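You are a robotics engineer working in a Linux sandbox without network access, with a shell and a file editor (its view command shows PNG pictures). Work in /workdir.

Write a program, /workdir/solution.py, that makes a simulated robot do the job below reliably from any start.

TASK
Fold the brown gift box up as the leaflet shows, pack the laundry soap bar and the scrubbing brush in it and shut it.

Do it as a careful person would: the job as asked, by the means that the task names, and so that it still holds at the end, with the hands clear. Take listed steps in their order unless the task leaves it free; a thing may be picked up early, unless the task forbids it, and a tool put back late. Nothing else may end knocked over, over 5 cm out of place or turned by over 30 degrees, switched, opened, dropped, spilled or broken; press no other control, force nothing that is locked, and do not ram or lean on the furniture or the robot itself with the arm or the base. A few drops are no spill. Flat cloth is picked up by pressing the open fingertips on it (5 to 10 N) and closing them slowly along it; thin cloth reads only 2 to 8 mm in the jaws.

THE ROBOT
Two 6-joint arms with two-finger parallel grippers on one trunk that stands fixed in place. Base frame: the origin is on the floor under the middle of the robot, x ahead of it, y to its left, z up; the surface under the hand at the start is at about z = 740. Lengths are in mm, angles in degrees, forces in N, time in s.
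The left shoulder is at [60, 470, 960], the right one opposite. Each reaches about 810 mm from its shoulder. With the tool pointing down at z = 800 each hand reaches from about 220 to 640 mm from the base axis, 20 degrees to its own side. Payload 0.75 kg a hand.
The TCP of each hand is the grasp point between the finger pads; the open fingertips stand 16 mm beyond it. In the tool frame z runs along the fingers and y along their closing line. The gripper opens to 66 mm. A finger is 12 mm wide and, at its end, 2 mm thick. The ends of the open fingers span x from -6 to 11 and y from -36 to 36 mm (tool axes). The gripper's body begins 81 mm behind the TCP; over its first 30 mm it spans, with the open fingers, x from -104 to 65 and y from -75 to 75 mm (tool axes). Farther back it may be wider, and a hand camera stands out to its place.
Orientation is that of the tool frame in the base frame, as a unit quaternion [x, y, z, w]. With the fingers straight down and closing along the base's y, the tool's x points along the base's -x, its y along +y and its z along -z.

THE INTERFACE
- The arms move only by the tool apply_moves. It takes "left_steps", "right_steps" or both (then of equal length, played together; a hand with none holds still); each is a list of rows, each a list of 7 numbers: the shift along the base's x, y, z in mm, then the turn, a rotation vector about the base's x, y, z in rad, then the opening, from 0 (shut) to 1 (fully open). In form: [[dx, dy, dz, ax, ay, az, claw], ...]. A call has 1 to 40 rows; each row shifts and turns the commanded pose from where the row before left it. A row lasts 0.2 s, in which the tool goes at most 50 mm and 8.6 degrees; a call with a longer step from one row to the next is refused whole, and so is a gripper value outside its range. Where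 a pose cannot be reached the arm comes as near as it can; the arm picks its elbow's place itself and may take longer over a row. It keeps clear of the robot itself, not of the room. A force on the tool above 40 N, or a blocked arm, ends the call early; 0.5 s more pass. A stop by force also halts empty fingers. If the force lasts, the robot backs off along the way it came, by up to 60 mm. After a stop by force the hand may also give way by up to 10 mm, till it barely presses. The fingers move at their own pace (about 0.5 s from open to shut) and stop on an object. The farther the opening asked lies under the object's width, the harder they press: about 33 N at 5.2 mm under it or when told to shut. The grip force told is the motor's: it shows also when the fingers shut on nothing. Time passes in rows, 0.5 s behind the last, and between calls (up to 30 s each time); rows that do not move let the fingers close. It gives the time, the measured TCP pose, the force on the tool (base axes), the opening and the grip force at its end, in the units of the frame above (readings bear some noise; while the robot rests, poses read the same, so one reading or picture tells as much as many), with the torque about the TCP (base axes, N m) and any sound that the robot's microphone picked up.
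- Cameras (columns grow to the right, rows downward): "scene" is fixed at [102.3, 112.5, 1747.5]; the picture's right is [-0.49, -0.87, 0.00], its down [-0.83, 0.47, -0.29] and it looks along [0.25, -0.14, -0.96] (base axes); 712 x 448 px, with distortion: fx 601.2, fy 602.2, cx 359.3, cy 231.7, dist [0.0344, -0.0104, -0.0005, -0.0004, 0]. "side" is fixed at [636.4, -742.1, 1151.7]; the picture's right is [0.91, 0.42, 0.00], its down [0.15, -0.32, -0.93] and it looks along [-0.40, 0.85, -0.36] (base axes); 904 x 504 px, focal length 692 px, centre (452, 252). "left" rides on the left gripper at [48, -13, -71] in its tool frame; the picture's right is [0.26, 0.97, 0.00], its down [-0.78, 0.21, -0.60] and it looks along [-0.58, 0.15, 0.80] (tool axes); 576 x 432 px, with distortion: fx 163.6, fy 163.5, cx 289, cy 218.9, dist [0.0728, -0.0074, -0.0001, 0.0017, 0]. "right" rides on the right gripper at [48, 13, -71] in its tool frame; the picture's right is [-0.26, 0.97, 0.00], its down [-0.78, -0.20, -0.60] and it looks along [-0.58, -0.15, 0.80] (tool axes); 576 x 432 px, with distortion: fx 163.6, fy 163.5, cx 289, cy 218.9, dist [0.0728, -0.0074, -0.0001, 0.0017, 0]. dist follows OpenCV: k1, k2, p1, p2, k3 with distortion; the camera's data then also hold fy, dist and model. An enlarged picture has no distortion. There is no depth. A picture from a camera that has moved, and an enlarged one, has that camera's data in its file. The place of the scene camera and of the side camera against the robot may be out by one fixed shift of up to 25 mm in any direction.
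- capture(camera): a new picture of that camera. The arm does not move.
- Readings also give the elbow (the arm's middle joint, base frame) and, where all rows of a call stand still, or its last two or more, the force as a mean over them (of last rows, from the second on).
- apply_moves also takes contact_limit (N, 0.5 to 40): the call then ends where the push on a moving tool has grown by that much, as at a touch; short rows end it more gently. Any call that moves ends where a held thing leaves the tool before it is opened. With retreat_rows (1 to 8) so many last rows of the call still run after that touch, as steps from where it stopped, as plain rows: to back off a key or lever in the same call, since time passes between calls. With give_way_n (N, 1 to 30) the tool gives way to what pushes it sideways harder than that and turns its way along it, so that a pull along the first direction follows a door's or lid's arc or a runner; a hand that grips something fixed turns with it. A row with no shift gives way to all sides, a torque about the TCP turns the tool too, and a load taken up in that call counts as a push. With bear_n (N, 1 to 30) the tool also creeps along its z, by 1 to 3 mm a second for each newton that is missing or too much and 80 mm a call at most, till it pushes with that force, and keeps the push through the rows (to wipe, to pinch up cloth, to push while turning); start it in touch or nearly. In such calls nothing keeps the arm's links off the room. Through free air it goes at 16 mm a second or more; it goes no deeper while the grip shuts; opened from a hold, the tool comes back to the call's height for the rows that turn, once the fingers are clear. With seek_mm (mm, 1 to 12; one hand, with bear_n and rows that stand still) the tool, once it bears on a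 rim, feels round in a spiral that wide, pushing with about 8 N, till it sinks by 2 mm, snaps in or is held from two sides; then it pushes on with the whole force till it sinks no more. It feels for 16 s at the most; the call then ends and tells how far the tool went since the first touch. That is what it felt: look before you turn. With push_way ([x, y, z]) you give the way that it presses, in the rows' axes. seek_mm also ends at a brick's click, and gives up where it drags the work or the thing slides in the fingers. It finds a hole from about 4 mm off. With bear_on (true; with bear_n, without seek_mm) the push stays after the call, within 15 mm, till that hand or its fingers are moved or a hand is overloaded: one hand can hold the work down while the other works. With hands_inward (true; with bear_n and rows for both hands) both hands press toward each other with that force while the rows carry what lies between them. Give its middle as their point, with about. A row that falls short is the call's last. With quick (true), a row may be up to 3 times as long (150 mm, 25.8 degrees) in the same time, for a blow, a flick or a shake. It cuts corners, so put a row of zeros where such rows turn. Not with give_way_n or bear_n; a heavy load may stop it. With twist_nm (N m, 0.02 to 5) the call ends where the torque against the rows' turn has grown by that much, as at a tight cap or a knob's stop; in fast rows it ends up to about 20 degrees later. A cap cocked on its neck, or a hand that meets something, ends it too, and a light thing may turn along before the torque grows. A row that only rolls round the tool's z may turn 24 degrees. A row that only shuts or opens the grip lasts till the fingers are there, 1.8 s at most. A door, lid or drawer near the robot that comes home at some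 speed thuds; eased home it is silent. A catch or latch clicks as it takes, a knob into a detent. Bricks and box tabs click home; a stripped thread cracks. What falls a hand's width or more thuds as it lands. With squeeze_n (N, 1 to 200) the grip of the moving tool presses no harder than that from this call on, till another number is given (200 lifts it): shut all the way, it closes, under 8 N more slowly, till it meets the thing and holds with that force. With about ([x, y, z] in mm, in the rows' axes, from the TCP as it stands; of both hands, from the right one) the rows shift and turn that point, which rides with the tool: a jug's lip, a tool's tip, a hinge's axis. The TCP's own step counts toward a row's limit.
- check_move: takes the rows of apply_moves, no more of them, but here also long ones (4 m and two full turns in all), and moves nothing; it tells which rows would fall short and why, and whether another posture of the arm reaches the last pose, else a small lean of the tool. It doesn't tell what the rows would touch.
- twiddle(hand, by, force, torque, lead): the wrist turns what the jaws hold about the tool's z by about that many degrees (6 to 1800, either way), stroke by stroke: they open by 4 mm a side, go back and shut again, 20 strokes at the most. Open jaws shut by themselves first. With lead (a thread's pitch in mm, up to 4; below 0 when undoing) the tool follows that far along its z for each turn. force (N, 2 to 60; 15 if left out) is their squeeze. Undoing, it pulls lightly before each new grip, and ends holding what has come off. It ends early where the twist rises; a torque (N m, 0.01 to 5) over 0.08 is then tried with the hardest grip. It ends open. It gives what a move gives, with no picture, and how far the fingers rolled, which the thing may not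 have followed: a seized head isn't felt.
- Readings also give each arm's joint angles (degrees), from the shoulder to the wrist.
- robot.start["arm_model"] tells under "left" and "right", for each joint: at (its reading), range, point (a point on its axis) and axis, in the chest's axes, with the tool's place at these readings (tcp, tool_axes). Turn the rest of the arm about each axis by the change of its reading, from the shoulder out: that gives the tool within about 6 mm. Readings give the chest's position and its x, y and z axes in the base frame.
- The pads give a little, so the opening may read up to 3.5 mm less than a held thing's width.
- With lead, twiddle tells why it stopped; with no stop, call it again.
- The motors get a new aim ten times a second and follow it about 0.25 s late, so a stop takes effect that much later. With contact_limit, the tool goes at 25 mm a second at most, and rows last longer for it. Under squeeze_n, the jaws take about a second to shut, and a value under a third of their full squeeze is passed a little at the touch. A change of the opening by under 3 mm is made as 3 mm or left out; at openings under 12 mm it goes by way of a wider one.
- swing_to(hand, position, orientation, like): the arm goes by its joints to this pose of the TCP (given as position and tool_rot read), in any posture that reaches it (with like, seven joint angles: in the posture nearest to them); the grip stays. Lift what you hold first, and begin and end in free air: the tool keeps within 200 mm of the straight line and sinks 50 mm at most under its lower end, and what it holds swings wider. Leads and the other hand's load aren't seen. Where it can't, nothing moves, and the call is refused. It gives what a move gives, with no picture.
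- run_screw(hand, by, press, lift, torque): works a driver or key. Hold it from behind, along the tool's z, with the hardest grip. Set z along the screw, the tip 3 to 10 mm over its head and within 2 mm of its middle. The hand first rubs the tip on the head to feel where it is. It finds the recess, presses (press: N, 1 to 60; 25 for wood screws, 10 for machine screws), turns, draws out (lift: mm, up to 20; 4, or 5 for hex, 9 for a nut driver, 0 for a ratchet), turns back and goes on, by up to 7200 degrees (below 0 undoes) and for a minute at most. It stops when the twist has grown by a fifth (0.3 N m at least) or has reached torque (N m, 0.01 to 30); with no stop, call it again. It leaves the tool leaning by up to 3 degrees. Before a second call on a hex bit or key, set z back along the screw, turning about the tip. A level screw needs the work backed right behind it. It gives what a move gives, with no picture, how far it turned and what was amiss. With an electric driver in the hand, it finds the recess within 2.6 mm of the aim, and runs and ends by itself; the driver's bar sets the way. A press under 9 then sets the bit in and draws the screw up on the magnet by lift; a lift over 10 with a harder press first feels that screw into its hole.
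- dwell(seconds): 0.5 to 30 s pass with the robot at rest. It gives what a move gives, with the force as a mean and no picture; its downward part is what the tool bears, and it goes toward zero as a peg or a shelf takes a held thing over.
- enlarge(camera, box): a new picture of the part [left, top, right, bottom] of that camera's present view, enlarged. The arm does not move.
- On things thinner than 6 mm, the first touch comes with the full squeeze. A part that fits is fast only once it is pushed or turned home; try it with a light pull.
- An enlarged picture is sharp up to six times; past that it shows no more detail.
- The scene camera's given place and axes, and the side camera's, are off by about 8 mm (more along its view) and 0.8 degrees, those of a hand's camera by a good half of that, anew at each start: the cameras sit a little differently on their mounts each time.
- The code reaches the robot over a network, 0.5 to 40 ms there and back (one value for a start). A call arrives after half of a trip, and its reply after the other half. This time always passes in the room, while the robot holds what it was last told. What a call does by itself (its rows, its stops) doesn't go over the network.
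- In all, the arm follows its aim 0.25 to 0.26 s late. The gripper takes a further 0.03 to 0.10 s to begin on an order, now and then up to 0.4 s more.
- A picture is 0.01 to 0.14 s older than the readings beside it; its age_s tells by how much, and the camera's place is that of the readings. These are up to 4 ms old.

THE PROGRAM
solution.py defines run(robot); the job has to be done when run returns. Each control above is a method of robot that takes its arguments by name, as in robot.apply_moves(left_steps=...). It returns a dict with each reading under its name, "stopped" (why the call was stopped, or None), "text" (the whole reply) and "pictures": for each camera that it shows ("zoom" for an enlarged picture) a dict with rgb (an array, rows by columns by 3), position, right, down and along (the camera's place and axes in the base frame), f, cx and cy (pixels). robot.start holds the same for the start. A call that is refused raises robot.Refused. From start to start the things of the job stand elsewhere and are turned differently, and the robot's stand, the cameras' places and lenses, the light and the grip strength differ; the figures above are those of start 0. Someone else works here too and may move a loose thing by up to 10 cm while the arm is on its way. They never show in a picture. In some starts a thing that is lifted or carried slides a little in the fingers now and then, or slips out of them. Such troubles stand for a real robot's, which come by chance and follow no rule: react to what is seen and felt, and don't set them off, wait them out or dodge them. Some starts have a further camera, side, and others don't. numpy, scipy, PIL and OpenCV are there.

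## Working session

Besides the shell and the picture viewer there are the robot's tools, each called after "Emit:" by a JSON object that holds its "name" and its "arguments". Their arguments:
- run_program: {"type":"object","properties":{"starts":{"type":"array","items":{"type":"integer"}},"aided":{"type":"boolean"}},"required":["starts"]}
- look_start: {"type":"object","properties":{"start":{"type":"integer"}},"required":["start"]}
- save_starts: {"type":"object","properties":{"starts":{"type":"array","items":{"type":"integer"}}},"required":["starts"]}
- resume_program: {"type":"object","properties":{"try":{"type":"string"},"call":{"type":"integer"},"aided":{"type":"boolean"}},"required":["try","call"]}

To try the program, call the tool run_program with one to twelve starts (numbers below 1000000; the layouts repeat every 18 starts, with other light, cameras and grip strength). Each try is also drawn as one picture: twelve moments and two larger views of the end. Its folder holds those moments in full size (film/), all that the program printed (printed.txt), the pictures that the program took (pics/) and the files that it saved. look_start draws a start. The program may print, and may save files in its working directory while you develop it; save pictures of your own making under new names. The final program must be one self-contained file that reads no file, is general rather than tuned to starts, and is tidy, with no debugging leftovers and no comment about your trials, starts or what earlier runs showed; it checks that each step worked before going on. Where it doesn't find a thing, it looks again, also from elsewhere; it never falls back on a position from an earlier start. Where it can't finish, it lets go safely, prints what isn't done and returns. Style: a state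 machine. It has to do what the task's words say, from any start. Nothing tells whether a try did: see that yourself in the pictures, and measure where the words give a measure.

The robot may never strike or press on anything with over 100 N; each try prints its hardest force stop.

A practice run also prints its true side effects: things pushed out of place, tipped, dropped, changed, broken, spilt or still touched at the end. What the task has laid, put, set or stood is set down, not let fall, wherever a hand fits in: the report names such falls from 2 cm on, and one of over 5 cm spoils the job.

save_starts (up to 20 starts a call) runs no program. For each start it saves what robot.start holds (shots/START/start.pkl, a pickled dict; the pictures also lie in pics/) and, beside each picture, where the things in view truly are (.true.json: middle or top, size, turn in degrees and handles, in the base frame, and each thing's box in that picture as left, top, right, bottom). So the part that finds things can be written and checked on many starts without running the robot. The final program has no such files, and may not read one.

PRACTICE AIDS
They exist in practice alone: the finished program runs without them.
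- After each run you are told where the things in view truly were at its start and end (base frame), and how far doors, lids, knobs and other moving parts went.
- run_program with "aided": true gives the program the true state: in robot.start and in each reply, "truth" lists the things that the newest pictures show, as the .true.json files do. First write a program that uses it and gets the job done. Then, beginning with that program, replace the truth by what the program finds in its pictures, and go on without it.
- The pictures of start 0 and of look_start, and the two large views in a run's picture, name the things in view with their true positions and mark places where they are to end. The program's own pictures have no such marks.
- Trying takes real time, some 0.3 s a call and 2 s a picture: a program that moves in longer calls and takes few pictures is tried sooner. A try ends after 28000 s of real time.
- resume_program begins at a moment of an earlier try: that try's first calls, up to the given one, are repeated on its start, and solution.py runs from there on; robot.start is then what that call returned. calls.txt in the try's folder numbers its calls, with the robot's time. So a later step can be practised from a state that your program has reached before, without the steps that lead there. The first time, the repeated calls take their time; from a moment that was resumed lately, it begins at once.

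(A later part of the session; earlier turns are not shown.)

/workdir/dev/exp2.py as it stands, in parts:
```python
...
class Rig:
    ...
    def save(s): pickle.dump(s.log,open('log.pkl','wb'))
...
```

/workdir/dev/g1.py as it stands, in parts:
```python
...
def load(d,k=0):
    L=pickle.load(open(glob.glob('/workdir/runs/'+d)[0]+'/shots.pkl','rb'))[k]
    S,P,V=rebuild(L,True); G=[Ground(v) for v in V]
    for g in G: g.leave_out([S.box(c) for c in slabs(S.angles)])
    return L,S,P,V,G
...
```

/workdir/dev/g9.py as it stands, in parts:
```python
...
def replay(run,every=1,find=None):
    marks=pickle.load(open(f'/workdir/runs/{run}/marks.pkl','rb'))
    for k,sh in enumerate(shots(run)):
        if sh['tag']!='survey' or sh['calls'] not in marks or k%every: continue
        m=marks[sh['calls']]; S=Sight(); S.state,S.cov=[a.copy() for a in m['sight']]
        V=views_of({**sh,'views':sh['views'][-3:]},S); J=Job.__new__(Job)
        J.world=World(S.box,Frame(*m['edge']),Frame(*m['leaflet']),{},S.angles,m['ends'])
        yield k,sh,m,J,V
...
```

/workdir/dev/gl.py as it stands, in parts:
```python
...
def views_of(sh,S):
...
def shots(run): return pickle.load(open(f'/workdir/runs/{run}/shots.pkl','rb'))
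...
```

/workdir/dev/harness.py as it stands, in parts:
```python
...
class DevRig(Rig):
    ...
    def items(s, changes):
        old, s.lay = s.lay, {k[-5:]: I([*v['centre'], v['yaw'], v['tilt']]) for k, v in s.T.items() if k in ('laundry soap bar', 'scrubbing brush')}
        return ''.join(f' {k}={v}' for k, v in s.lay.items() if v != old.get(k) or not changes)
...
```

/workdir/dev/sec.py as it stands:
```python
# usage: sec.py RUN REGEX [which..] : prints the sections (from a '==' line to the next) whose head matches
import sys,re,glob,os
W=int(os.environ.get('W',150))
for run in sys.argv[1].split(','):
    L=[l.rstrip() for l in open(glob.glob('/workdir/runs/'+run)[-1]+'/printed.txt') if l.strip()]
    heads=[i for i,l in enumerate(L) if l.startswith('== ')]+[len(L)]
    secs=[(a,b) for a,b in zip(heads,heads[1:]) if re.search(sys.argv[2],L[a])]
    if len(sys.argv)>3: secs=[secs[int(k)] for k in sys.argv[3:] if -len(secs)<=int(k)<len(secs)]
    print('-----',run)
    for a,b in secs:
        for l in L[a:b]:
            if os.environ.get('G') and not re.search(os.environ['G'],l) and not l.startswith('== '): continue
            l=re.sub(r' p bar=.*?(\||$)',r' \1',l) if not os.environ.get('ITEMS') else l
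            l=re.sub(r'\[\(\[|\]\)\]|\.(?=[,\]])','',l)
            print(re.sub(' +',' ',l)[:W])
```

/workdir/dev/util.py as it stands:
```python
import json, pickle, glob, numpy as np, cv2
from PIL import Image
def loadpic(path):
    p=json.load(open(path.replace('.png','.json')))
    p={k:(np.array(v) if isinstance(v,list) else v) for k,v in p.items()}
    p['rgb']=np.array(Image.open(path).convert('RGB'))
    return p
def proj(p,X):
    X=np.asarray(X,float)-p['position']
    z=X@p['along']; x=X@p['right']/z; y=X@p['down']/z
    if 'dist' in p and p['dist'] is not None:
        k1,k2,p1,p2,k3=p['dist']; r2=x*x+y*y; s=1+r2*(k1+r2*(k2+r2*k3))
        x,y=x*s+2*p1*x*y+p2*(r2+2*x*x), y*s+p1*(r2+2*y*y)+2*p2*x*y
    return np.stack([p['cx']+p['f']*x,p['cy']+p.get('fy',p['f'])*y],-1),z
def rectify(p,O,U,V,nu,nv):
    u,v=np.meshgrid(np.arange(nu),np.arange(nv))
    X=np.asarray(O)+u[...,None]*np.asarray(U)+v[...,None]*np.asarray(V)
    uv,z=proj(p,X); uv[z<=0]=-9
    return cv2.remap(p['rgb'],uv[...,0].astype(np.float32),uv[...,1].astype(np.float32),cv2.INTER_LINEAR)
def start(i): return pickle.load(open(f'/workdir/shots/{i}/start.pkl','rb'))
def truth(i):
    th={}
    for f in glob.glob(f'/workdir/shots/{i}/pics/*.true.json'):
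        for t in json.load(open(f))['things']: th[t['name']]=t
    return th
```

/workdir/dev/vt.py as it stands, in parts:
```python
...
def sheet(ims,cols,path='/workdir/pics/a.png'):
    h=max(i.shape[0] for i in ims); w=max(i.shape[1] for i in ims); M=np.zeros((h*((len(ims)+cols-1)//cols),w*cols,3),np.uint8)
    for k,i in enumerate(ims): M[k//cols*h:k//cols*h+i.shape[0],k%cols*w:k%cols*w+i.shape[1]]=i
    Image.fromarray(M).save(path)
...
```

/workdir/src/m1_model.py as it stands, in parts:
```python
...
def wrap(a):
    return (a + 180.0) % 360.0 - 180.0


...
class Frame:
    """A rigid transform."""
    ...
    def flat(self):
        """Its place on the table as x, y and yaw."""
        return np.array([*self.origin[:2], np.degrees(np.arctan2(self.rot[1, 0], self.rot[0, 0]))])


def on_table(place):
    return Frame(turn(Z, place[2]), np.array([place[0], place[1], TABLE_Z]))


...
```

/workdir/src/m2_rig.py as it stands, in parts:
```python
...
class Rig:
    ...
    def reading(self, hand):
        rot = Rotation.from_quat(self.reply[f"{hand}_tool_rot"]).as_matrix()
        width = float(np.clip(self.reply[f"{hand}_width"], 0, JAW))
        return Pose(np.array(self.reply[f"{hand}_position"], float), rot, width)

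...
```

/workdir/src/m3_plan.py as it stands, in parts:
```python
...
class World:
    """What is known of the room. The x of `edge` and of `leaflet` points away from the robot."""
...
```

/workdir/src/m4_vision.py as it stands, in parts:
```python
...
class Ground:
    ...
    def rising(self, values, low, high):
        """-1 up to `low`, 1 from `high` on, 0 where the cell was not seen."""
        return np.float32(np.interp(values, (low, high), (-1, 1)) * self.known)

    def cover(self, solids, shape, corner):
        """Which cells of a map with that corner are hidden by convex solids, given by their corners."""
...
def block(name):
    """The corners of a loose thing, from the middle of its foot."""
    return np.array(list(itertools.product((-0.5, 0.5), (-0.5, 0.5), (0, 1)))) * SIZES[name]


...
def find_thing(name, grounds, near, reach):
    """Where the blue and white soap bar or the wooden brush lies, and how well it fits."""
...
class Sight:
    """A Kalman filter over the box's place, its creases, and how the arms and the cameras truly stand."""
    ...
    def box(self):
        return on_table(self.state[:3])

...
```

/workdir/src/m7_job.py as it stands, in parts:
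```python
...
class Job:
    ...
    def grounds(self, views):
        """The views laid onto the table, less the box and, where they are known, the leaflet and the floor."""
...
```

```bash
cd /workdir; python3 - <<'E'
from PIL import Image
a=[Image.open(f'runs/073_start40/pics/{n}.png').convert('RGB') for n in ('700_right','719_right')]
W=Image.new('RGB',(1400,525))
for i,im in enumerate(a): W.paste(im.resize((700,525)),(700*i,0))
W.save('pics/a.png')
E
cat dev/g9.py; cat dev/vt.py | head -40
```

```text
# replays the search for loose things in surveys: fit and error
from gl import *
NAMES={'soap bar':'laundry soap bar','brush':'scrubbing brush'}
def replay(run,every=1,find=None):
    marks=pickle.load(open(f'/workdir/runs/{run}/marks.pkl','rb'))
    for k,sh in enumerate(shots(run)):
        if sh['tag']!='survey' or sh['calls'] not in marks or k%every: continue
        m=marks[sh['calls']]; S=Sight(); S.state,S.cov=[a.copy() for a in m['sight']]
        V=views_of({**sh,'views':sh['views'][-3:]},S); J=Job.__new__(Job)
        J.world=World(S.box,Frame(*m['edge']),Frame(*m['leaflet']),{},S.angles,m['ends'])
        yield k,sh,m,J,V
if __name__=='__main__':
  for run in sys.argv[2:]:
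    out=[]
    for k,sh,m,J,V in replay(run,int(sys.argv[1])):
        G=J.grounds(V)
        for n in SIZES:
            if m['more']['done'][n]: continue
            fit,f=find_thing(n,G,J.world.box.flat(),700); t=sh['truth'].get(NAMES[n]); e=np.linalg.norm(f.origin[:2]-t['centre'][:2]); a=abs(wrap(2*(f.flat()[2]-t['yaw'])))/2
            out.append((n,k,fit,e,a,f.origin[:2]))
            if fit>0.36:
                for g in G: g.leave_out([f(block(n))],4)
    for n in SIZES:
        good=[o[2] for o in out if o[0]==n and o[3]<25 and o[4]<20]
        print(run,n,'good',len(good),np.percentile(good,(0,20,50,100)).round(2).tolist() if good else '','bad',' '.join(f'k{o[1]}:{o[2]:.2f}@{o[5][0]:.0f},{o[5][1]:.0f}(e{o[3]:.0f},a{o[4]:.0f})' for o in out if o[0]==n and not (o[3]<25 and o[4]<20) and o[2]>0.3)[:600],flush=True)
# offline helpers for vision work
import sys,glob,pickle,json,time; sys.path.insert(0,'/workdir/dev')
from util import loadpic,start,truth
from PIL import Image
exec(''.join(open(f).read() for f in sorted(glob.glob('/workdir/src/m*.py'))))
np.set_printoptions(precision=1,suppress=True,linewidth=200)
def overlay(pic,view,box,angles,zoom=1.5,mask=False):
    im=cv2.resize(pic['rgb'],None,fx=zoom,fy=zoom,interpolation=cv2.INTER_CUBIC).copy()
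    if mask:
        m=cv2.resize(view.maps[...,2],None,fx=zoom,fy=zoom)<0.5; im[m]=im[m]//2+np.uint8([40,0,90])
    c=OUTLINE.contours(view,*OUTLINE.posed(box,angles))
    a,b=(view.project(c.middle+s*c.span) for s in (-.3,.3))
    for p,q,bare in zip(a,b,c.bare):
        if min(p.min(),q.min())>-999: cv2.line(im,tuple(np.int32(((p+.5)*zoom-.5)*16)),tuple(np.int32(((q+.5)*zoom-.5)*16)),(255,0,0) if bare else (0,0,255),1,cv2.LINE_AA,4)
    return im
def sheet(ims,cols,path='/workdir/pics/a.png'):
    h=max(i.shape[0] for i in ims); w=max(i.shape[1] for i in ims); M=np.zeros((h*((len(ims)+cols-1)//cols),w*cols,3),np.uint8)
    for k,i in enumerate(ims): M[k//cols*h:k//cols*h+i.shape[0],k%cols*w:k%cols*w+i.shape[1]]=i
    Image.fromarray(M).save(path)
def pose_of(r,h): return Pose(np.array(r[h+'_position']),Rotation.from_quat(r[h+'_tool_rot']).as_matrix(),float(np.clip(r[h+'_width'],0,66)))
def make_view(sight,c,p,r,things=()):
    v=View(c,p,pose_of(r,c) if c in HANDS else None); v.camera=sight.camera(v)
    T={h:sight.calibration(h).true_pose(pose_of(r,h)) for h in HANDS}
    v.mask(np.vstack([arm_balls(h,p.tcp,p.rot,p.width) for h,p in T.items()]),np.tile(ARM_RADII,2),[(Frame(np.eye(3),np.zeros(3)),*map(np.array,PLATFORM)),*things])
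    return v
def run_pics(run):
    "(number, camera, picture, readings) of a run that was not resumed"
    d=glob.glob('/workdir/runs/'+run)[0]; log=pickle.load(open(d+'/log.pkl','rb')); out=[]
    rs=[r for _,r in log if 'left_position' in r]
    for f in sorted(glob.glob(d+'/pics/*.png')):
        n,c=f.split('/')[-1][:-4].split('_'); p=loadpic(f)
        if c in HANDS:
            def dist(r): t=pose_of(r,c); return np.linalg.norm(t.tcp+t.rot@(48,13*MIRROR[c],-71)-p['position'])
            out.append((int(n),c,p,min(rs,key=dist)))
    return out
```

View /workdir/pics/a.png

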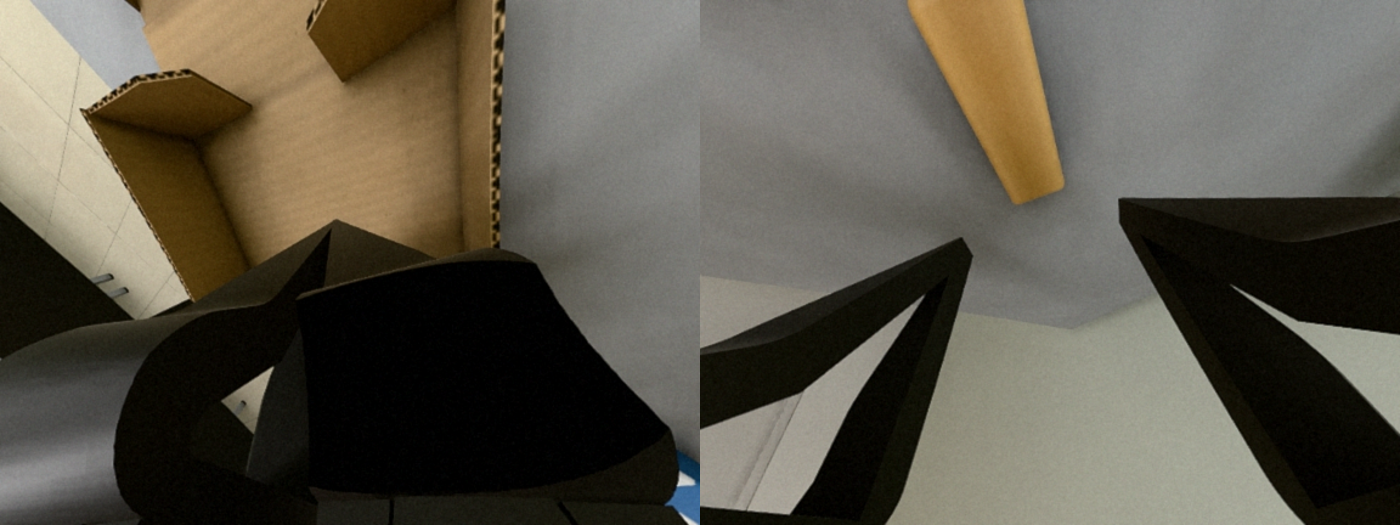

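```bash
cd /workdir; cat dev/gl.py | head -30; cat > dev/g20.py <<'E'
# replays the spot looks: fit, share seen, error
from gl import *
NAMES={'soap bar':'laundry soap bar','brush':'scrubbing brush'}
def spots(run):
    marks=pickle.load(open(f'/workdir/runs/{run}/marks.pkl','rb'))
    for k,sh in enumerate(shots(run)):
        if sh['tag']!='spot': continue
        m=marks[max(c for c in marks if c<=sh['calls'])]; S=Sight(); S.state,S.cov=[a.copy() for a in sh['before']]
        V=views_of(sh,S); J=Job.__new__(Job)
        J.world=World(S.box,Frame(*m['edge']),Frame(*m['leaflet']),{k:Frame(*v) for k,v in m['things'].items()},S.angles,m['ends'])
        tcp=V[0].reading.tcp; name=min(J.world.things,key=lambda n:np.linalg.norm(J.world.things[n].origin[:2]-tcp[:2]))
        yield k,sh,J,V,name
if __name__=='__main__':
  for run in sys.argv[1:]:
    out=[]
    for k,sh,J,V,n in spots(run):
        G=J.grounds(V); b=J.world.things[n]; t=sh['truth'][NAMES[n]]
        fit,f=find_thing(n,G,b.flat(),130); e=np.linalg.norm(f.origin[:2]-t['centre'][:2]); a=abs(wrap(2*(f.flat()[2]-t['yaw'])))/2
        c=G[0].cover([on_table([*t['centre'][:2],t['yaw']])(block(n))],G[0].SHAPE,G[0].CORNER)>0
        lean=np.degrees(np.arcsin(V[0].reading.rot[2,0]))
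        out.append(f"k{k} {n[0]} fit {fit:.2f} seen {G[0].known[c].mean():.2f} e{e:.0f} a{a:.0f} l{lean:.0f}")
    print(run[-2:],' | '.join(out),flush=True)
E
cd dev; timeout 550 python3 g20.py $(cd ../runs; ls -d 073_start* 071_start*)
```

```text
# gl.py RUN.. : replays the glances of runs; prints those with a low agreement
from vt import *
def views_of(sh,S):
    V=[]
    for src,p,r in sh['views']:
        p={**p,'rgb':cv2.imdecode(p['rgb'],1)}
        rd=lambda h:Pose(np.array(r[h+'_position'],float),Rotation.from_quat(r[h+'_tool_rot']).as_matrix(),float(np.clip(r[h+'_width'],0,66)))
        v=View(src,p,rd(src) if src in HANDS else None); v.camera=S.camera(v)
        balls=[arm_balls(h,*vars(S.calibration(h).true_pose(rd(h))).values()) for h in HANDS]
        v.mask(np.vstack(balls),np.tile(ARM_RADII,2),[(Frame(np.eye(3),np.zeros(3)),*map(np.array,PLATFORM))]); V.append(v)
    return V
def shots(run): return pickle.load(open(f'/workdir/runs/{run}/shots.pkl','rb'))
if __name__=='__main__':
  for run in sys.argv[1:]:
    out=[]
    for k,sh in enumerate(shots(run)):
        if sh['tag']!='glance': continue
        S=Sight(); S.state,S.cov=[a.copy() for a in sh['before']]; V=views_of(sh,S)
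        S.loosen(3.0); S.loosen_arm(V[0].source,2.5); S.refine(V); su,w=S.support(V,S.angles).sum(1); out.append((su/(w+4),k,sh['calls'],w))
    out.sort(); print(run,len(out),'median %.2f'%np.median([o[0] for o in out]),' '.join(f'k{k}#{c}:{a:.2f}/{w:.0f}' for a,k,c,w in out[:8]),flush=True)
19 k1 s fit 0.55 seen 0.98 e9 a1 l-20 | k3 b fit 0.70 seen 0.99 e10 a1 l15 | k5 b fit 0.52 seen 0.90 e6 a1 l-6
24 k76 s fit 0.61 seen 1.00 e8 a0 l9 | k86 s fit 0.72 seen 1.00 e9 a2 l9 | k89 b fit 0.62 seen 1.00 e6 a1 l-6
27 k1 s fit 0.35 seen 0.78 e9 a0 l-26 | k86 s fit 0.63 seen 1.00 e10 a2 l-20 | k88 s fit 0.48 seen 0.84 e6 a4 l-26 | k91 b fit 0.65 seen 1.00 e7 a1 l22 | k93 b fit 0.60 seen 0.93 e7 a2 l27 | k95 b fit 0.64 seen 0.99 e9 a2 l4 | k97 b fit 0.60 seen 0.98 e11 a1 l-3 | k99 b fit 0.63 seen 1.00 e9 a1 l18
28 k70 b fit 0.61 seen 1.00 e7 a2 l-6 | k73 s fit 0.52 seen 1.00 e7 a1 l2 | k75 s fit 0.56 seen 1.00 e9 a3 l-14
33 k77 b fit 0.70 seen 1.00 e14 a1 l-8 | k80 s fit 0.66 seen 1.00 e16 a0 l-9 | k82 s fit 0.62 seen 0.98 e17 a0 l-3
37 k1 b fit 0.61 seen 1.00 e1 a1 l16 | k80 s fit 0.47 seen 0.93 e11 a1 l-19 | k83 b fit 0.73 seen 1.00 e11 a0 l-21
42 k89 s fit 0.58 seen 1.00 e8 a3 l9 | k92 b fit 0.61 seen 1.00 e6 a1 l-6
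45 k1 s fit 0.44 seen 0.85 e4 a0 l-33 | k90 s fit 0.68 seen 1.00 e7 a1 l-20 | k93 b fit 0.58 seen 0.91 e9 a2 l35 | k95 b fit 0.69 seen 1.00 e8 a2 l-16
46 k70 b fit 0.68 seen 1.00 e5 a1 l-14 | k73 s fit 0.58 seen 1.00 e4 a1 l-16
51 k78 b fit 0.66 seen 1.00 e9 a1 l-8 | k81 s fit 0.64 seen 1.00 e11 a0 l-9
38 k1 b fit 0.50 seen 0.91 e5 a2 l-25 | k3 b fit 0.49 seen 0.83 e6 a1 l-25 | k5 s fit 0.47 seen 1.00 e8 a1 l26 | k7 s fit 0.47 seen 1.00 e4 a1 l31
39 k77 b fit 0.67 seen 1.00 e13 a2 l-13 | k80 s fit 0.58 seen 1.00 e8 a0 l-15 | k82 s fit 0.54 seen 0.91 e6 a1 l-22
40 k74 b fit 0.59 seen 0.89 e4 a2 l-19 | k76 b fit 0.18 seen 0.12 e40 a89 l-20 | k78 b fit 0.11 seen 0.07 e17 a23 l-19 | k80 b fit 0.20 seen 0.14 e9 a4 l-20 | k82 b fit 0.11 seen 0.06 e44 a85 l-20
41 k73 s fit 0.69 seen 1.00 e4 a1 l-15 | k76 b fit 0.61 seen 1.00 e7 a2 l-14
43 k95 s fit 0.66 seen 0.99 e10 a4 l-14 | k98 b fit 0.71 seen 1.00 e16 a2 l-15
44 k83 s fit 0.57 seen 1.00 e4 a3 l0 | k86 b fit 0.64 seen 1.00 e10 a0 l-7
47 k71 s fit 0.47 seen 1.00 e9 a1 l0 | k73 b fit 0.64 seen 1.00 e9 a0 l-7 | k80 s fit 0.62 seen 1.00 e3 a1 l1 | k82 s fit 0.61 seen 1.00 e3 a3 l8 | k85 b fit 0.72 seen 1.00 e1 a0 l-6
48 k80 s fit 0.65 seen 1.00 e6 a0 l-15 | k83 b fit 0.59 seen 0.99 e12 a1 l-23
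49 k1 s fit 0.63 seen 0.99 e8 a0 l-20 | k3 s fit 0.50 seen 0.96 e7 a2 l-13 | k16 s fit 0.53 seen 0.99 e7 a1 l-20 | k94 s fit 0.54 seen 0.99 e8 a0 l-19 | k97 b fit 0.62 seen 0.97 e5 a2 l-30
50 k1 s fit 0.48 seen 1.00 e1 a2 l26 | k3 s fit 0.46 seen 0.96 e6 a2 l-26 | k5 b fit 0.50 seen 0.79 e7 a0 l38 | k7 b fit 0.45 seen 0.76 e3 a3 l-36 | k88 s fit 0.49 seen 1.00 e4 a1 l-20 | k93 b fit 0.80 seen 0.94 e8 a1 l-35
53 k1 s fit 0.54 seen 0.99 e5 a4 l-20 | k3 b fit 0.62 seen 1.00 e4 a1 l34 | k83 s fit 0.63 seen 0.99 e4 a0 l-12 | k86 b fit 0.75 seen 1.00 e8 a1 l-19
54 k75 b fit 0.68 seen 1.00 e9 a3 l-9 | k78 s fit 0.57 seen 1.00 e9 a2 l4
```

```bash
cd /workdir/dev; cat > t.py <<'E'
from g20 import *
ims=[]
for k,sh,J,V,n in spots('073_start40'):
    print(k,J.world.things[n].flat(),V[0].reading.tcp)
    if k in (74,76,80):
        im=cv2.imdecode(sh['views'][0][1]['rgb'],1).copy(); m=V[0].maps[...,2]<0.5; im[m]=im[m]//2+np.uint8([40,0,90]); ims.append(cv2.resize(im,None,fx=.8,fy=.8))
sheet(ims,3)
E
python3 t.py
```

```text
74 [ 604. -256.  150.] [ 600.5 -257.8  859. ]
76 [ 624. -368.  117.] [ 620.1 -361.7  856.3]
78 [ 628. -376.  117.] [ 624.7 -368.4  857.9]
80 [ 620. -364.  117.] [ 616.2 -359.6  859.4]
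82 [ 624. -372.  117.] [ 622.9 -368.3  857.4]
```

View /workdir/pics/a.png

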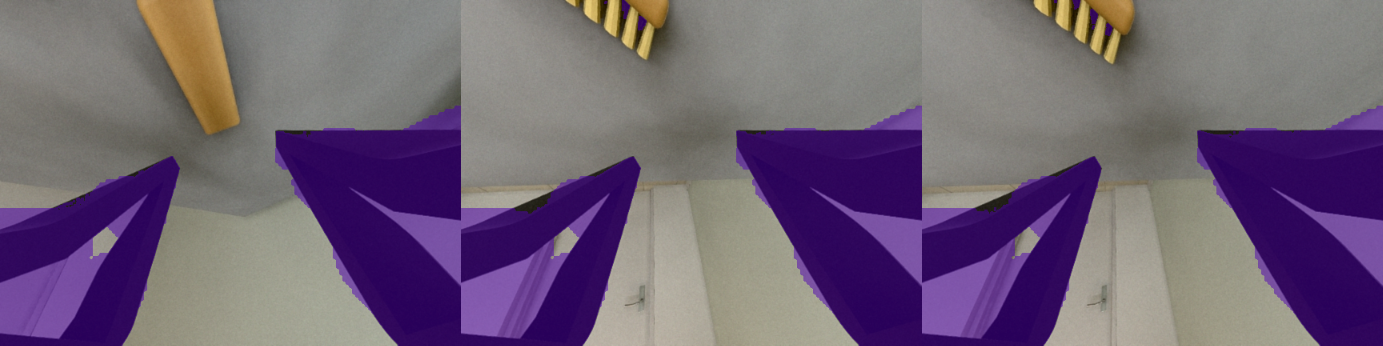

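```bash
cd /workdir/dev; cat > t.py <<'E'
from g9 import *
for k,sh,m,J,V in replay('073_start40'):
    if k!=77: continue
    G=J.grounds(V); ims=[]
    for v,g,s in zip(V,G,sh['views'][-3:]):
        im=cv2.imdecode(s[1]['rgb'],1).copy(); mm=v.maps[...,2]<0.5; im[mm]=im[mm]//2+np.uint8([40,0,90]); ims.append(cv2.resize(im,(460,345)))
        print(v.source,find_thing('brush',[g],J.world.box.flat(),700)[0],find_thing('brush',[g],J.world.box.flat(),700)[1].flat())
    for g in G:
        L=g.rising(np.maximum(g.warmth,-g.lightness-0.4),.25,.5); ims.append(cv2.resize(np.uint8(np.dstack([(L+1)*127]*3))[::-1,::-1],(460,307)))
    f=find_thing('brush',G,J.world.box.flat(),700); print(f[0],f[1].flat())
sheet(ims,3)
E
python3 t.py
```

```text
left 0.38116345 [ 628. -376.  117.]
right 0.029003793 [700. 200.  78.]
scene 0.058493394 [ 312. -188.    6.]
0.38153452 [ 628. -376.  117.]
```

View /workdir/pics/a.png

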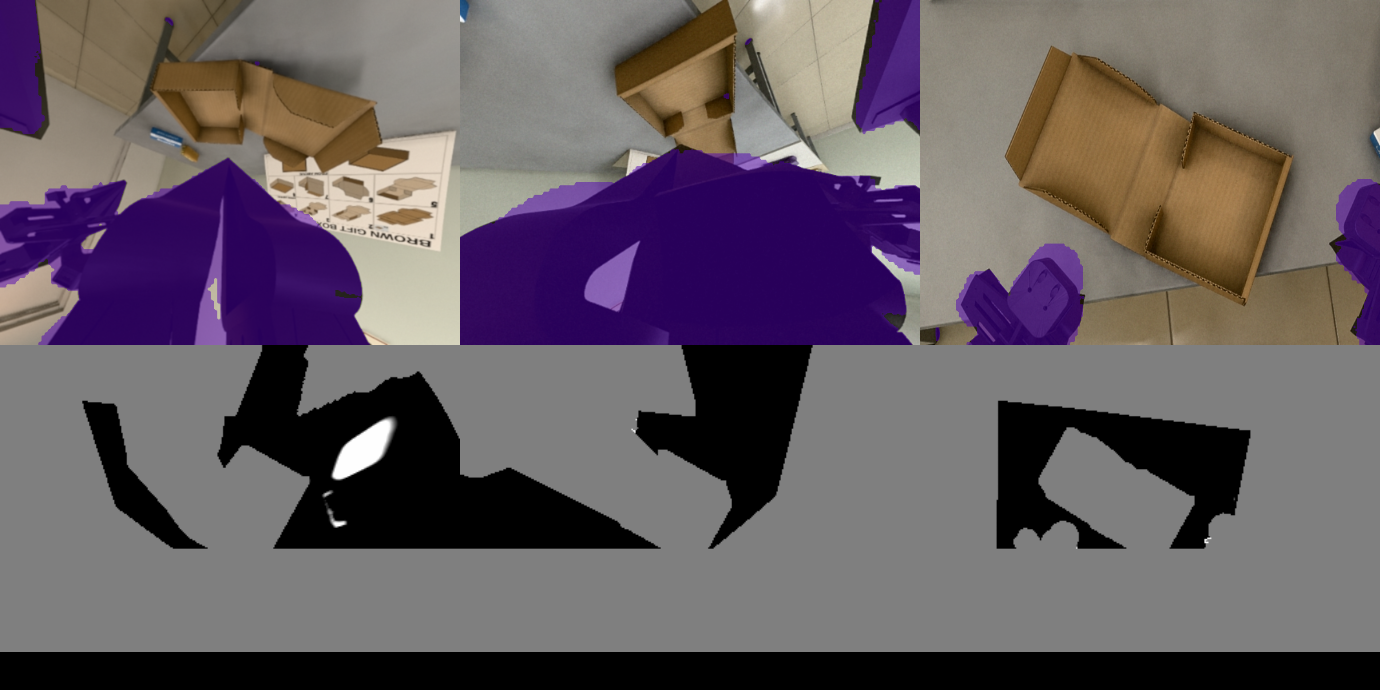

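```bash
cd /workdir
python3 dev/sec.py 073_start38 'RollOver|RaiseFront|StandSide' | cut -c1-210 | tail -70; sed -n '/^def ridge_ways/,/^class RaiseBack/p' src/m5_skills.py
```

```text
 lag 8,10,-0 tip -30,-97,45 F -6,3,-1 A -25,121,5 F 1,0,-22 t=673 #514 (440,41,171)
 lag 4,6,-1 tip -33,-84,49 F -6,2,-2 A -25,121,5 F 1,-0,-21 t=674 #515 (440,41,171)
 lag 2,1,0 tip -33,-79,50 F -6,3,-2 A -25,121,5 F 2,-1,-20 t=675 #516 (440,41,171)
 lag -2,-7,5 tip -33,-88,45 F -7,5,-1 A -25,121,5 F 2,-1,-21 t=676 #517 (440,41,171) fw=77 wt=52 iw=63 ls=88 lfe=88
 lag -2,-4,4 tip -31,-91,43 F -5,1,-4 A -25,121,5 F 0,-0,-21 t=677 #518 (440,41,171) fw=80 wt=46 iw=78 ls=90 lfe=89
 lag -2,-3,-1 tip -31,-91,36 F -1,-4,-7 A -25,121,5 F 1,-0,-20 t=678 #519 (440,41,171) fw=83 wt=36 iw=94
 lag -6,-12,6 tip -33,-100,20 F 1,-1,-3 A -25,120,5 F 2,-1,-22 t=679 #520 (440,41,171) fw=88 wt=62
 lag -6,-9,1 tip -34,-99,16 F 9,-7,2 A -25,120,5 F 2,-0,-20 t=680 #521 (440,41,171) fw=89 wt=70
 lag -5,-5,-2 tip -34,-94,16 F 5,-4,4 A -25,120,5 F 2,-1,-21 t=681 #522 (440,41,171) wt=72 iw=96
 pinch 8.2 tip -33,-81,15 F -4,-4,-1 A -24,119,5 F 2,1,-20 t=683 #524 (439,43,172) fw=90 wt=70 iw=110
 TROUBLE the other hand cannot get at the ridge t=689 #528 (439,43,172) wt=70 iw=109
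 done t=699 #536 (439,43,172) fw=90 wt=70 iw=109 ls=90 lfe=90? lbe=92 rs=91 rfe=90 rbe=90 | err -1,-1,-1 wt-48 iw+44 rfe-4
== RollOver inner wall left cost 2.9 z -1,5,-8 tip -55,-104,55 anchor -55,120,3 -2,-1,-10
 glance err -1,-1,-1 wt-48 iw+44 rfe-4
 glance err -2,-1,-0 wt-48 iw+44 rfe-4
 lag 6,9,-1 tip -53,-98,46 F -7,3,-2 A -55,120,5 F -1,-2,-21 t=710 #544 (440,45,172)
 lag 5,7,-2 tip -54,-83,50 F -8,4,-1 A -55,120,5 F -1,-3,-20 t=710 #545 (440,45,172)
 lag 1,-0,1 tip -55,-81,50 F -8,5,-1 A -55,120,5 F -2,-3,-21 t=711 #546 (440,45,172) fw=88 wt=57 iw=78 ls=88
 lag -2,-8,6 tip -55,-89,44 F -7,6,-1 A -55,120,5 F -2,-3,-22 t=712 #547 (440,45,172) fw=77 wt=52 iw=63 ls=88 lfe=88
 lag -1,-7,8 tip -51,-94,40 F -9,5,-1 A -55,120,5 F -2,-5,-20 t=713 #548 (440,45,172) fw=73 wt=50 iw=66 ls=88
 lag -12,-14,-4 tip -62,-103,39 F 1,-1,4 A -56,121,6 F -3,-3,-5 t=716 #550 (441,45,172^1) fw=62 iw=63 bw=1.5 ls=88 lfe=87
 lag -14,-14,-8 tip -63,-105,33 F -4,5,-6 A -56,121,6 F -3,-4,-3 t=717 #551 (441,45,172) fw=60 wt=28 iw=88 bw=-0.0
 lag -13,-9,-16 tip -64,-104,32 F 2,3,-17 A -56,121,6 F -2,-3,-2 t=718 #552 (441,45,172) wt=27 iw=90
 lag -13,-6,-19 tip -64,-105,32 F 6,-4,-8 A -56,121,6 F -3,-4,-3 t=719 #553 (442,45,172)
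 pinch 53.3 tip -65,-105,35 F -4,-1,0 A -56,121,6 F -1,-2,-2 t=721 #555 (442,45,171^1) fw=59 wt=26 iw=91 bw=0.8
 pinch 53.3 tip -65,-106,35 F -2,-3,-1 A -56,120,6 F -2,-2,-2 t=721 #556 (442,45,171^1)
 pinch 53.2 tip -80,-141,36 F -1,1,-0 A -55,120,6 F -1,-2,-2 t=722 #557 (468,74,174^1) iw=92 ls=89
 pinch 53.2 tip -84,-149,39 F 1,0,-0 A -55,120,6 F -1,-2,-0 t=723 #558 (474,81,175^2) l=0.8
 pinch 53.2 tip -101,-187,42 F -2,1,3 A -55,120,6 F -1,-1,0 t=724 #559 (500,112,178^3) fw=58 wt=27 l=1.6 ls=90
 TROUBLE the inner wall did not come upright t=727 #561 (501,111,178) fw=52 wt=42 iw=65 bw=0.0 l=-0.0 ls=88
 done t=737 #569 (498,109,177) fw=51 wt=42 iw=64 ls=87? lfe=88 lbe=92 rs=91 rfe=88 rbe=90 | err -9,-7,-0 wt-32 iw+32 lfe+4
== RollOver inner wall right cost 2.8 z 1,5,-8 tip 55,-104,55 anchor 55,120,3 0,0,-10
 glance err -10,-5,-0 wt-34 iw+31
 glance err -11,-6,-0 wt-33 iw+31
 lag 4,-5,0 tip 55,-102,44 F 7,2,-1 A 56,119,5 F 1,-5,-21 t=787 #594 (426,-29,12) fw=59 wt=43
 lag 1,-2,-1 tip 57,-88,49 F 7,5,-2 A 56,119,5 F 1,-5,-20 t=788 #595 (426,-29,12) fw=75
 lag 1,1,-0 tip 56,-81,51 F 6,5,-2 A 56,119,5 F 1,-5,-23 t=789 #596 (426,-29,12^1) fw=83 lfe=89
 lag 0,3,6 tip 53,-83,44 F 8,6,-2 A 56,119,5 F 1,-5,-21 t=790 #597 (426,-29,12) fw=80 bw=-0.0
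 lag 1,-0,4 tip 51,-86,43 F 5,1,-3 A 56,119,5 F -0,-4,-21 t=791 #598 (426,-29,12) fw=79 wt=45 iw=76 ls=88
 lag -7,10,-2 tip 56,-99,37 F -6,-5,3 A 56,120,5 F 4,-4,-0 t=793 #600 (429,-29,13^1) fw=64 wt=48 iw=67 bw=0.8 ls=88 lfe=87
 lag -10,8,-8 tip 60,-99,33 F -2,-1,-11 A 57,120,5 F 2,-4,-0 t=794 #601 (432,-28,13) fw=63 wt=25 iw=91 bw=-0.2
 lag -9,3,-16 tip 61,-98,33 F 1,-1,-15 A 57,120,5 F 3,-4,-0 t=795 #602 (432,-27,13)
 lag -9,-1,-19 tip 62,-99,32 F -5,-6,-6 A 57,120,5 F 3,-4,-2 t=796 #603 (432,-27,13) iw=92
 pinch 53.8 tip 68,-115,36 F 2,0,0 A 56,119,6 F 1,-1,-2 t=797 #605 (444,-39,12^1) fw=61 iw=93 bw=1.0
 pinch 53.8 tip 73,-125,36 F -0,-1,-0 A 56,119,6 F 2,-3,-0 t=798 #606 (453,-47,10^1)
 pinch 53.8 tip 85,-159,37 F 1,1,-1 A 56,119,6 F 2,-3,-1 t=799 #607 (477,-73,8^1) iw=94
 pinch 53.8 tip 89,-168,39 F 3,2,-0 A 56,119,6 F 2,-3,-0 t=800 #608 (485,-81,7^2)
 pinch 53.6 tip 104,-209,44 F 4,1,3 A 56,119,6 F 1,-3,-1 t=800 #609 (513,-115,4^3) l=1.2
 TROUBLE the inner wall did not come upright t=803 #611 (511,-112,3) fw=52 wt=40 iw=65 bw=-0.0 l=-0.0
 done t=814 #619 (511,-112,3) fw=52 wt=40 iw=65 ls=88 lfe=88 lbe=91 llw=1.3 rs=92? rfe=89 rbe=90 | err -9,-6,0 wt-29 iw+26
== RollOver inner wall right cost 2.1 z 0,5,-8 tip 30,-104,55 anchor 25,120,3 1,-2,-10
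 glance err -9,-6,0 wt-29 iw+26
 glance err -10,-6,0 wt-29 iw+26
 lag 3,-5,1 tip 27,-103,43 F 5,4,-1 A 29,119,6 F 1,-4,-24 t=860 #642 (445,-56,-1) fw=58 wt=43
 lag 2,-4,-1 tip 28,-87,49 F 7,6,-2 A 29,119,6 F 2,-3,-24 t=861 #643 (445,-56,-1) fw=78 lfe=88
 lag 1,-0,-0 tip 29,-80,51 F 7,6,-1 A 29,119,6 F 0,-4,-24 t=862 #644 (445,-56,-1^1) fw=86 lfe=89
 lag 0,4,5 tip 29,-84,44 F 6,7,-1 A 29,119,6 F 0,-3,-24 t=863 #645 (445,-56,-1) fw=80
 lag 0,3,5 tip 29,-90,42 F 5,3,-3 A 29,119,6 F -0,-2,-25 t=864 #646 (445,-56,-1) wt=48 iw=77 ls=89
 lag -1,2,0 tip 31,-90,35 F 0,-3,-7 A 29,119,6 F 1,-3,-23 t=864 #647 (445,-56,-1) fw=83 wt=40 iw=92
 lag -4,9,5 tip 34,-96,20 F -0,-3,-2 A 29,119,6 F 2,-3,-24 t=866 #648 (445,-56,-1) fw=88 wt=60 iw=93
 lag -5,6,-0 tip 35,-94,17 F -7,-7,1 A 29,119,6 F 1,-4,-24 t=867 #649 (445,-56,-1) fw=88 wt=67 iw=94
 lag -5,4,-2 tip 35,-92,16 F -8,-8,3 A 29,119,6 F 1,-4,-24 t=868 #650 (445,-56,-1) wt=71 iw=97
 pinch 8.2 tip 34,-78,15 F 4,-3,-1 A 29,118,5 F 0,-2,-23 t=870 #652 (444,-57,-1) fw=90 iw=110
 glance err -9,-5,-0
 pressed tip 34,-80,13 F -3,-2,-1 A -70,-70,62 F 0,1,-26 t=889 #664 (443,-60,-1) wt=77 iw=103
 NOTE heard: click, click
 eased 8.9 9.6 tip 34,-80,14 F -1,-2,-2 A -70,-70,61 F -1,2,-23 t=890 #665 (443,-60,-1^1) wt=83 iw=97 bw=-0.8
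 TROUBLE stopped in row 1 (left hand): the force on the tool passed its limit at 40 N (the readings are from after the t=895 #670 (435,-60,4) wt=91 iw
Not done: roll the front wall over the ears and lock its tabs; fold the lid's wings and flap; raise the back wall; pack the soap bar and the brush; sh
END t=902 #674 (433,-66,3) fw=90 wt=91 iw=88 ls=89 lfe=90 lbe=91 llw=1.3 rs=91 rfe=90 rbe=89 
def ridge_ways(offsets):
    """Shut fingers that press on the top of the front wall, with their breadth across it and best on its inner edge."""
    ways = []
    for way in anchor_ways([RIDGE + X * x for x in offsets], (0, 14, 27, 38), 30, 30):
        _, across, rise = way.keys[1].rot[:, 0]
        if abs(across) > 0.55 and abs(way.keys[1].rot[1, 2]) < sind(24):
            ways.append(replace(way, cost=way.cost + 4 * max(0, rise / across)))
    return ways


def rock(job, hand):
    """Rocks a hand that presses on the front wall, so that the tabs do not stick in their slots."""
    for push in (-5, 10, -10, 10, -5):
        job.rig.push(hand, job.world.box.rot @ Y * push)
    job.note("rocked")


class SeatTabs(Step):
    """Presses the middle of the locked front wall right down."""
    name = "tabs"
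    touched = FRONT
    result = {"seated": 1}
    PRESS = 27.0

    def __init__(self, angles):
        self.work = Choice(ridge_ways((-25, 0, 25)), [(1, angles)], self.touched)

    def perform(self, job, plan):
        job.rig.press_on(plan.hand, plan.way.keys[1].seen_from(job.world.box), -self.PRESS * Z)
        job.note("pressed")
        rock(job, plan.hand)
        job.rig.lift_off(plan.hand, HOVER - 20)


class RollOver(Step):
    """Rolls the inner wall over the front ears and pinches it to the front wall, while the other hand presses it home."""
    # The leading fingertip's y and z, the tool's lean and opening, and the push along y and z.
    OVER = [(-135, 80, 25, 30, 1, 0), (-110, 95, 25, 30, 3, 0), (-80, 100, 25, 30, 4, 0), (-62, 98, 22, 34, 4, -1),
            (-45, 89, 15, 42, 2, -3), (-33, 76, 8, 52, 0, -4), (-27, 60, 3, 60, 0, -6)]
    AGAIN = [(-76, 72, 32, 66, 0, 0), (-52, 79, 32, 66, 3, 0), (-34, 81, 30, 66, 4, 0), (-20, 77, 24, 66, 4, 0),
             (-17, 63, 12, 64, 3, -3)]
    DOWN = [(-27, 47, 0, 60, -1, -6), (-30, 35, 0, 58, -3, -5), (-37, 25, 0, 50, -4, -4), (-46, 17, 0, 42, -5, -2),
            (-54, 14, 0, 34, -6, 0)]
    name = "inner wall"
    touched = FRONT
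    push = 8.0
    pinched = {"front wall": 90.0, "wall top": 70.0, "inner wall": 110.0}
    result = {"front wall": 90.0, "wall top": 90.0, "inner wall": 90.0, "tabs": 1}
    PRESS = 24.0

    def __init__(self, angles):
        self.hinge, rolled = hinge_of("front wall"), {**angles, **self.pinched}
        if angles["wall top"] + angles["inner wall"] > 70:
            self.path = np.array(self.AGAIN + self.DOWN, float)
        else:
            self.path = np.array(self.OVER + self.DOWN, float)
            leaning = self.hinge.length * (self.hinge.radial(min(angles["front wall"], 90)) - Z)
            self.path[:2, :2] += np.outer((1, 0.67), leaning[1:])
        ways = []
        for offset, finger, sideways in itertools.product((-52, -30, 30, 52), (1, -1), SIDEWAYS[1:-1]):
            grip = Grip(finger, offset, None, sideways)
            keys = [self.at(grip, *self.path[row, :4]) for row in (0, 2, -6, -3, -1)]
            ways.append(Way((sideways / 26) ** 2, [keys[0].shifted(Z * 65), *keys], grip))
        self.work = Choice(ways, [(1, angles), (4, rolled), (5, rolled)], self.touched)
        spots = lying(grid((-55, -25, 0, 25, 55), (20, 45, 100, 120)), angles)
        self.anchors = Choice(anchor_ways(spots), [(1, {**angles, "front wall": 90.0}), (1, rolled)])
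        self.ridge = Choice(ridge_ways((-72, -50, -25, 0, 25, 50, 72)), [(1, rolled)], self.touched)

    def at(self, grip, y, z, lean, width):
        return tip_at(np.array([grip.offset, y, z]), self.hinge.facing(grip.finger, lean, grip.lean), width, -grip.finger)

    def anchor_cost(self, way, spots):
        return super().anchor_cost(way, spots) + 0.5 * (spots[:, 1] > 76)

    def pressers(self, hand, pinch, world, spare):
        """The ways in which the other hand can press on the ridge, with this much room to spare beside the pinch, cheapest first."""
        mine = arm_balls(hand, pinch.tcp + np.outer((0, 70), Z), np.array([pinch.rot] * 2), np.array([20, 60]))
        numbers, costs, balls = self.ridge.within_reach(OTHER[hand], world)
        gaps = arm_gap(mine, balls).min(1)
        costs = costs + np.where(gaps > spare, crowding(np.maximum(gaps, 13)), np.inf)
        return [(costs[i], self.ridge.ways[numbers[i]]) for i in np.argsort(costs) if costs[i] < np.inf]

    def surcharge(self, hand, way, world):
        pressers = self.pressers(hand, self.at(way.style, -68, 12, 0, 20).seen_from(world.box), world, 19)
        return pressers[0][0] / 2 if pressers else np.inf

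    def roll(self, job, plan):
        rig, hand, grip, box = job.rig, plan.hand, plan.way.style, job.world.box
        rig.go(hand, plan.way.keys[1].seen_from(box), step=25)
        rig.settle(hand, within=3, tries=1)
        stops = ({hand: (self.at(grip, *row[:4]).seen_from(box), box.rot @ (0, *row[4:]))} for row in self.path[1:])
        rig.follow(stops, most=6, note=job.note)

    def pinch(self, job, plan):
        """Draws the inner wall in until it is upright, with the tabs over their slots."""
        rig, hand, box = job.rig, plan.hand, job.world.box
        rig.go(hand, rig.sprung(hand, self.at(plan.way.style, -69, 14, 0, 0).seen_from(box), box.rot @ (0, -4, 2)), step=12)
        for force in ((-7, 5), (-3, 2), (-11, 6), (-4, 2), (-13, 7)):
            rig.hold_force(hand, box.rot @ (0, *force), tries=1, within=0)
            job.note(f"pinch {rig.pose(hand).width:.1f}")
            if rig.pose(hand).width < 10:
                break
        if rig.pose(hand).width > 14:
            raise Trouble("the inner wall did not come upright")
        rig.hold_force(hand, -4 * Z, tries=1)
        job.expect(self.pinched)

    def press_ridge(self, job, plan):
        rig, other, world = job.rig, OTHER[plan.hand], job.world
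        self.unpin(job, plan)
        for _, press in self.pressers(plan.hand, rig.pose(plan.hand), world, 5)[:40:3]:
            if route := find_route(rig, world, {other: press.keys[0].seen_from(world.box)}, busy=plan.hand):
                go_along(rig, route)
                rig.settle(other, within=3, tries=1)
                return rig.press_on(other, press.keys[1].seen_from(job.glance(other, slid=3.0)), -self.PRESS * Z)
        raise Trouble("the other hand cannot get at the ridge")

    def latch(self, job, plan):
        """Eases the pinch by degrees, so that the inner wall slides down before it can spring away from the slots."""
        rig, hand, other = job.rig, plan.hand, OTHER[plan.hand]
        job.note("pressed")
        for squeeze in (9, 6, 4):
            if "click" not in rig.heard:
                rig.go(hand, *[rig.aim[hand]] * 3, stuck=True, squeeze_n=squeeze)
                job.note(f"eased {rig.pose(hand).width:.1f} {rig.reply[hand + '_grasp_force']}")
            if "click" not in rig.heard:
                rock(job, other)
        here = rig.pose(hand)
        rig.go(hand, *[rig.aim[hand].opened(here.width + 5)] * 2, stuck=True, squeeze_n=200)
        rig.go(hand, here.opened(26))
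        rock(job, other)

    def let_go(self, job, plan):
        """Opens wide, or else an inner wall that springs back would hook the box to the hand."""
        rig, finger, here = job.rig, plan.way.style.finger, job.rig.pose(plan.hand)
        wide = tip_at(here.tip(finger) + job.world.box.rot @ (0, -9, 3), here.rot, 30 if "click" in rig.heard else 62, finger)
        rig.go(plan.hand, wide, squeeze_n=200, step=16)
        rig.go(plan.hand, wide, wide.shifted(Z * 75), step=16)

    def perform(self, job, plan):
        self.pin(job, plan, -Y * 3)
        self.roll(job, plan)
        try:
            for phase in (self.pinch, self.press_ridge, self.latch):
                phase(job, plan)
        finally:
            self.let_go(job, plan)
        self.unpin(job, plan)
        if "click" not in job.rig.heard:
            raise Trouble("the tabs did not click")


class RaiseBack(Step):
```

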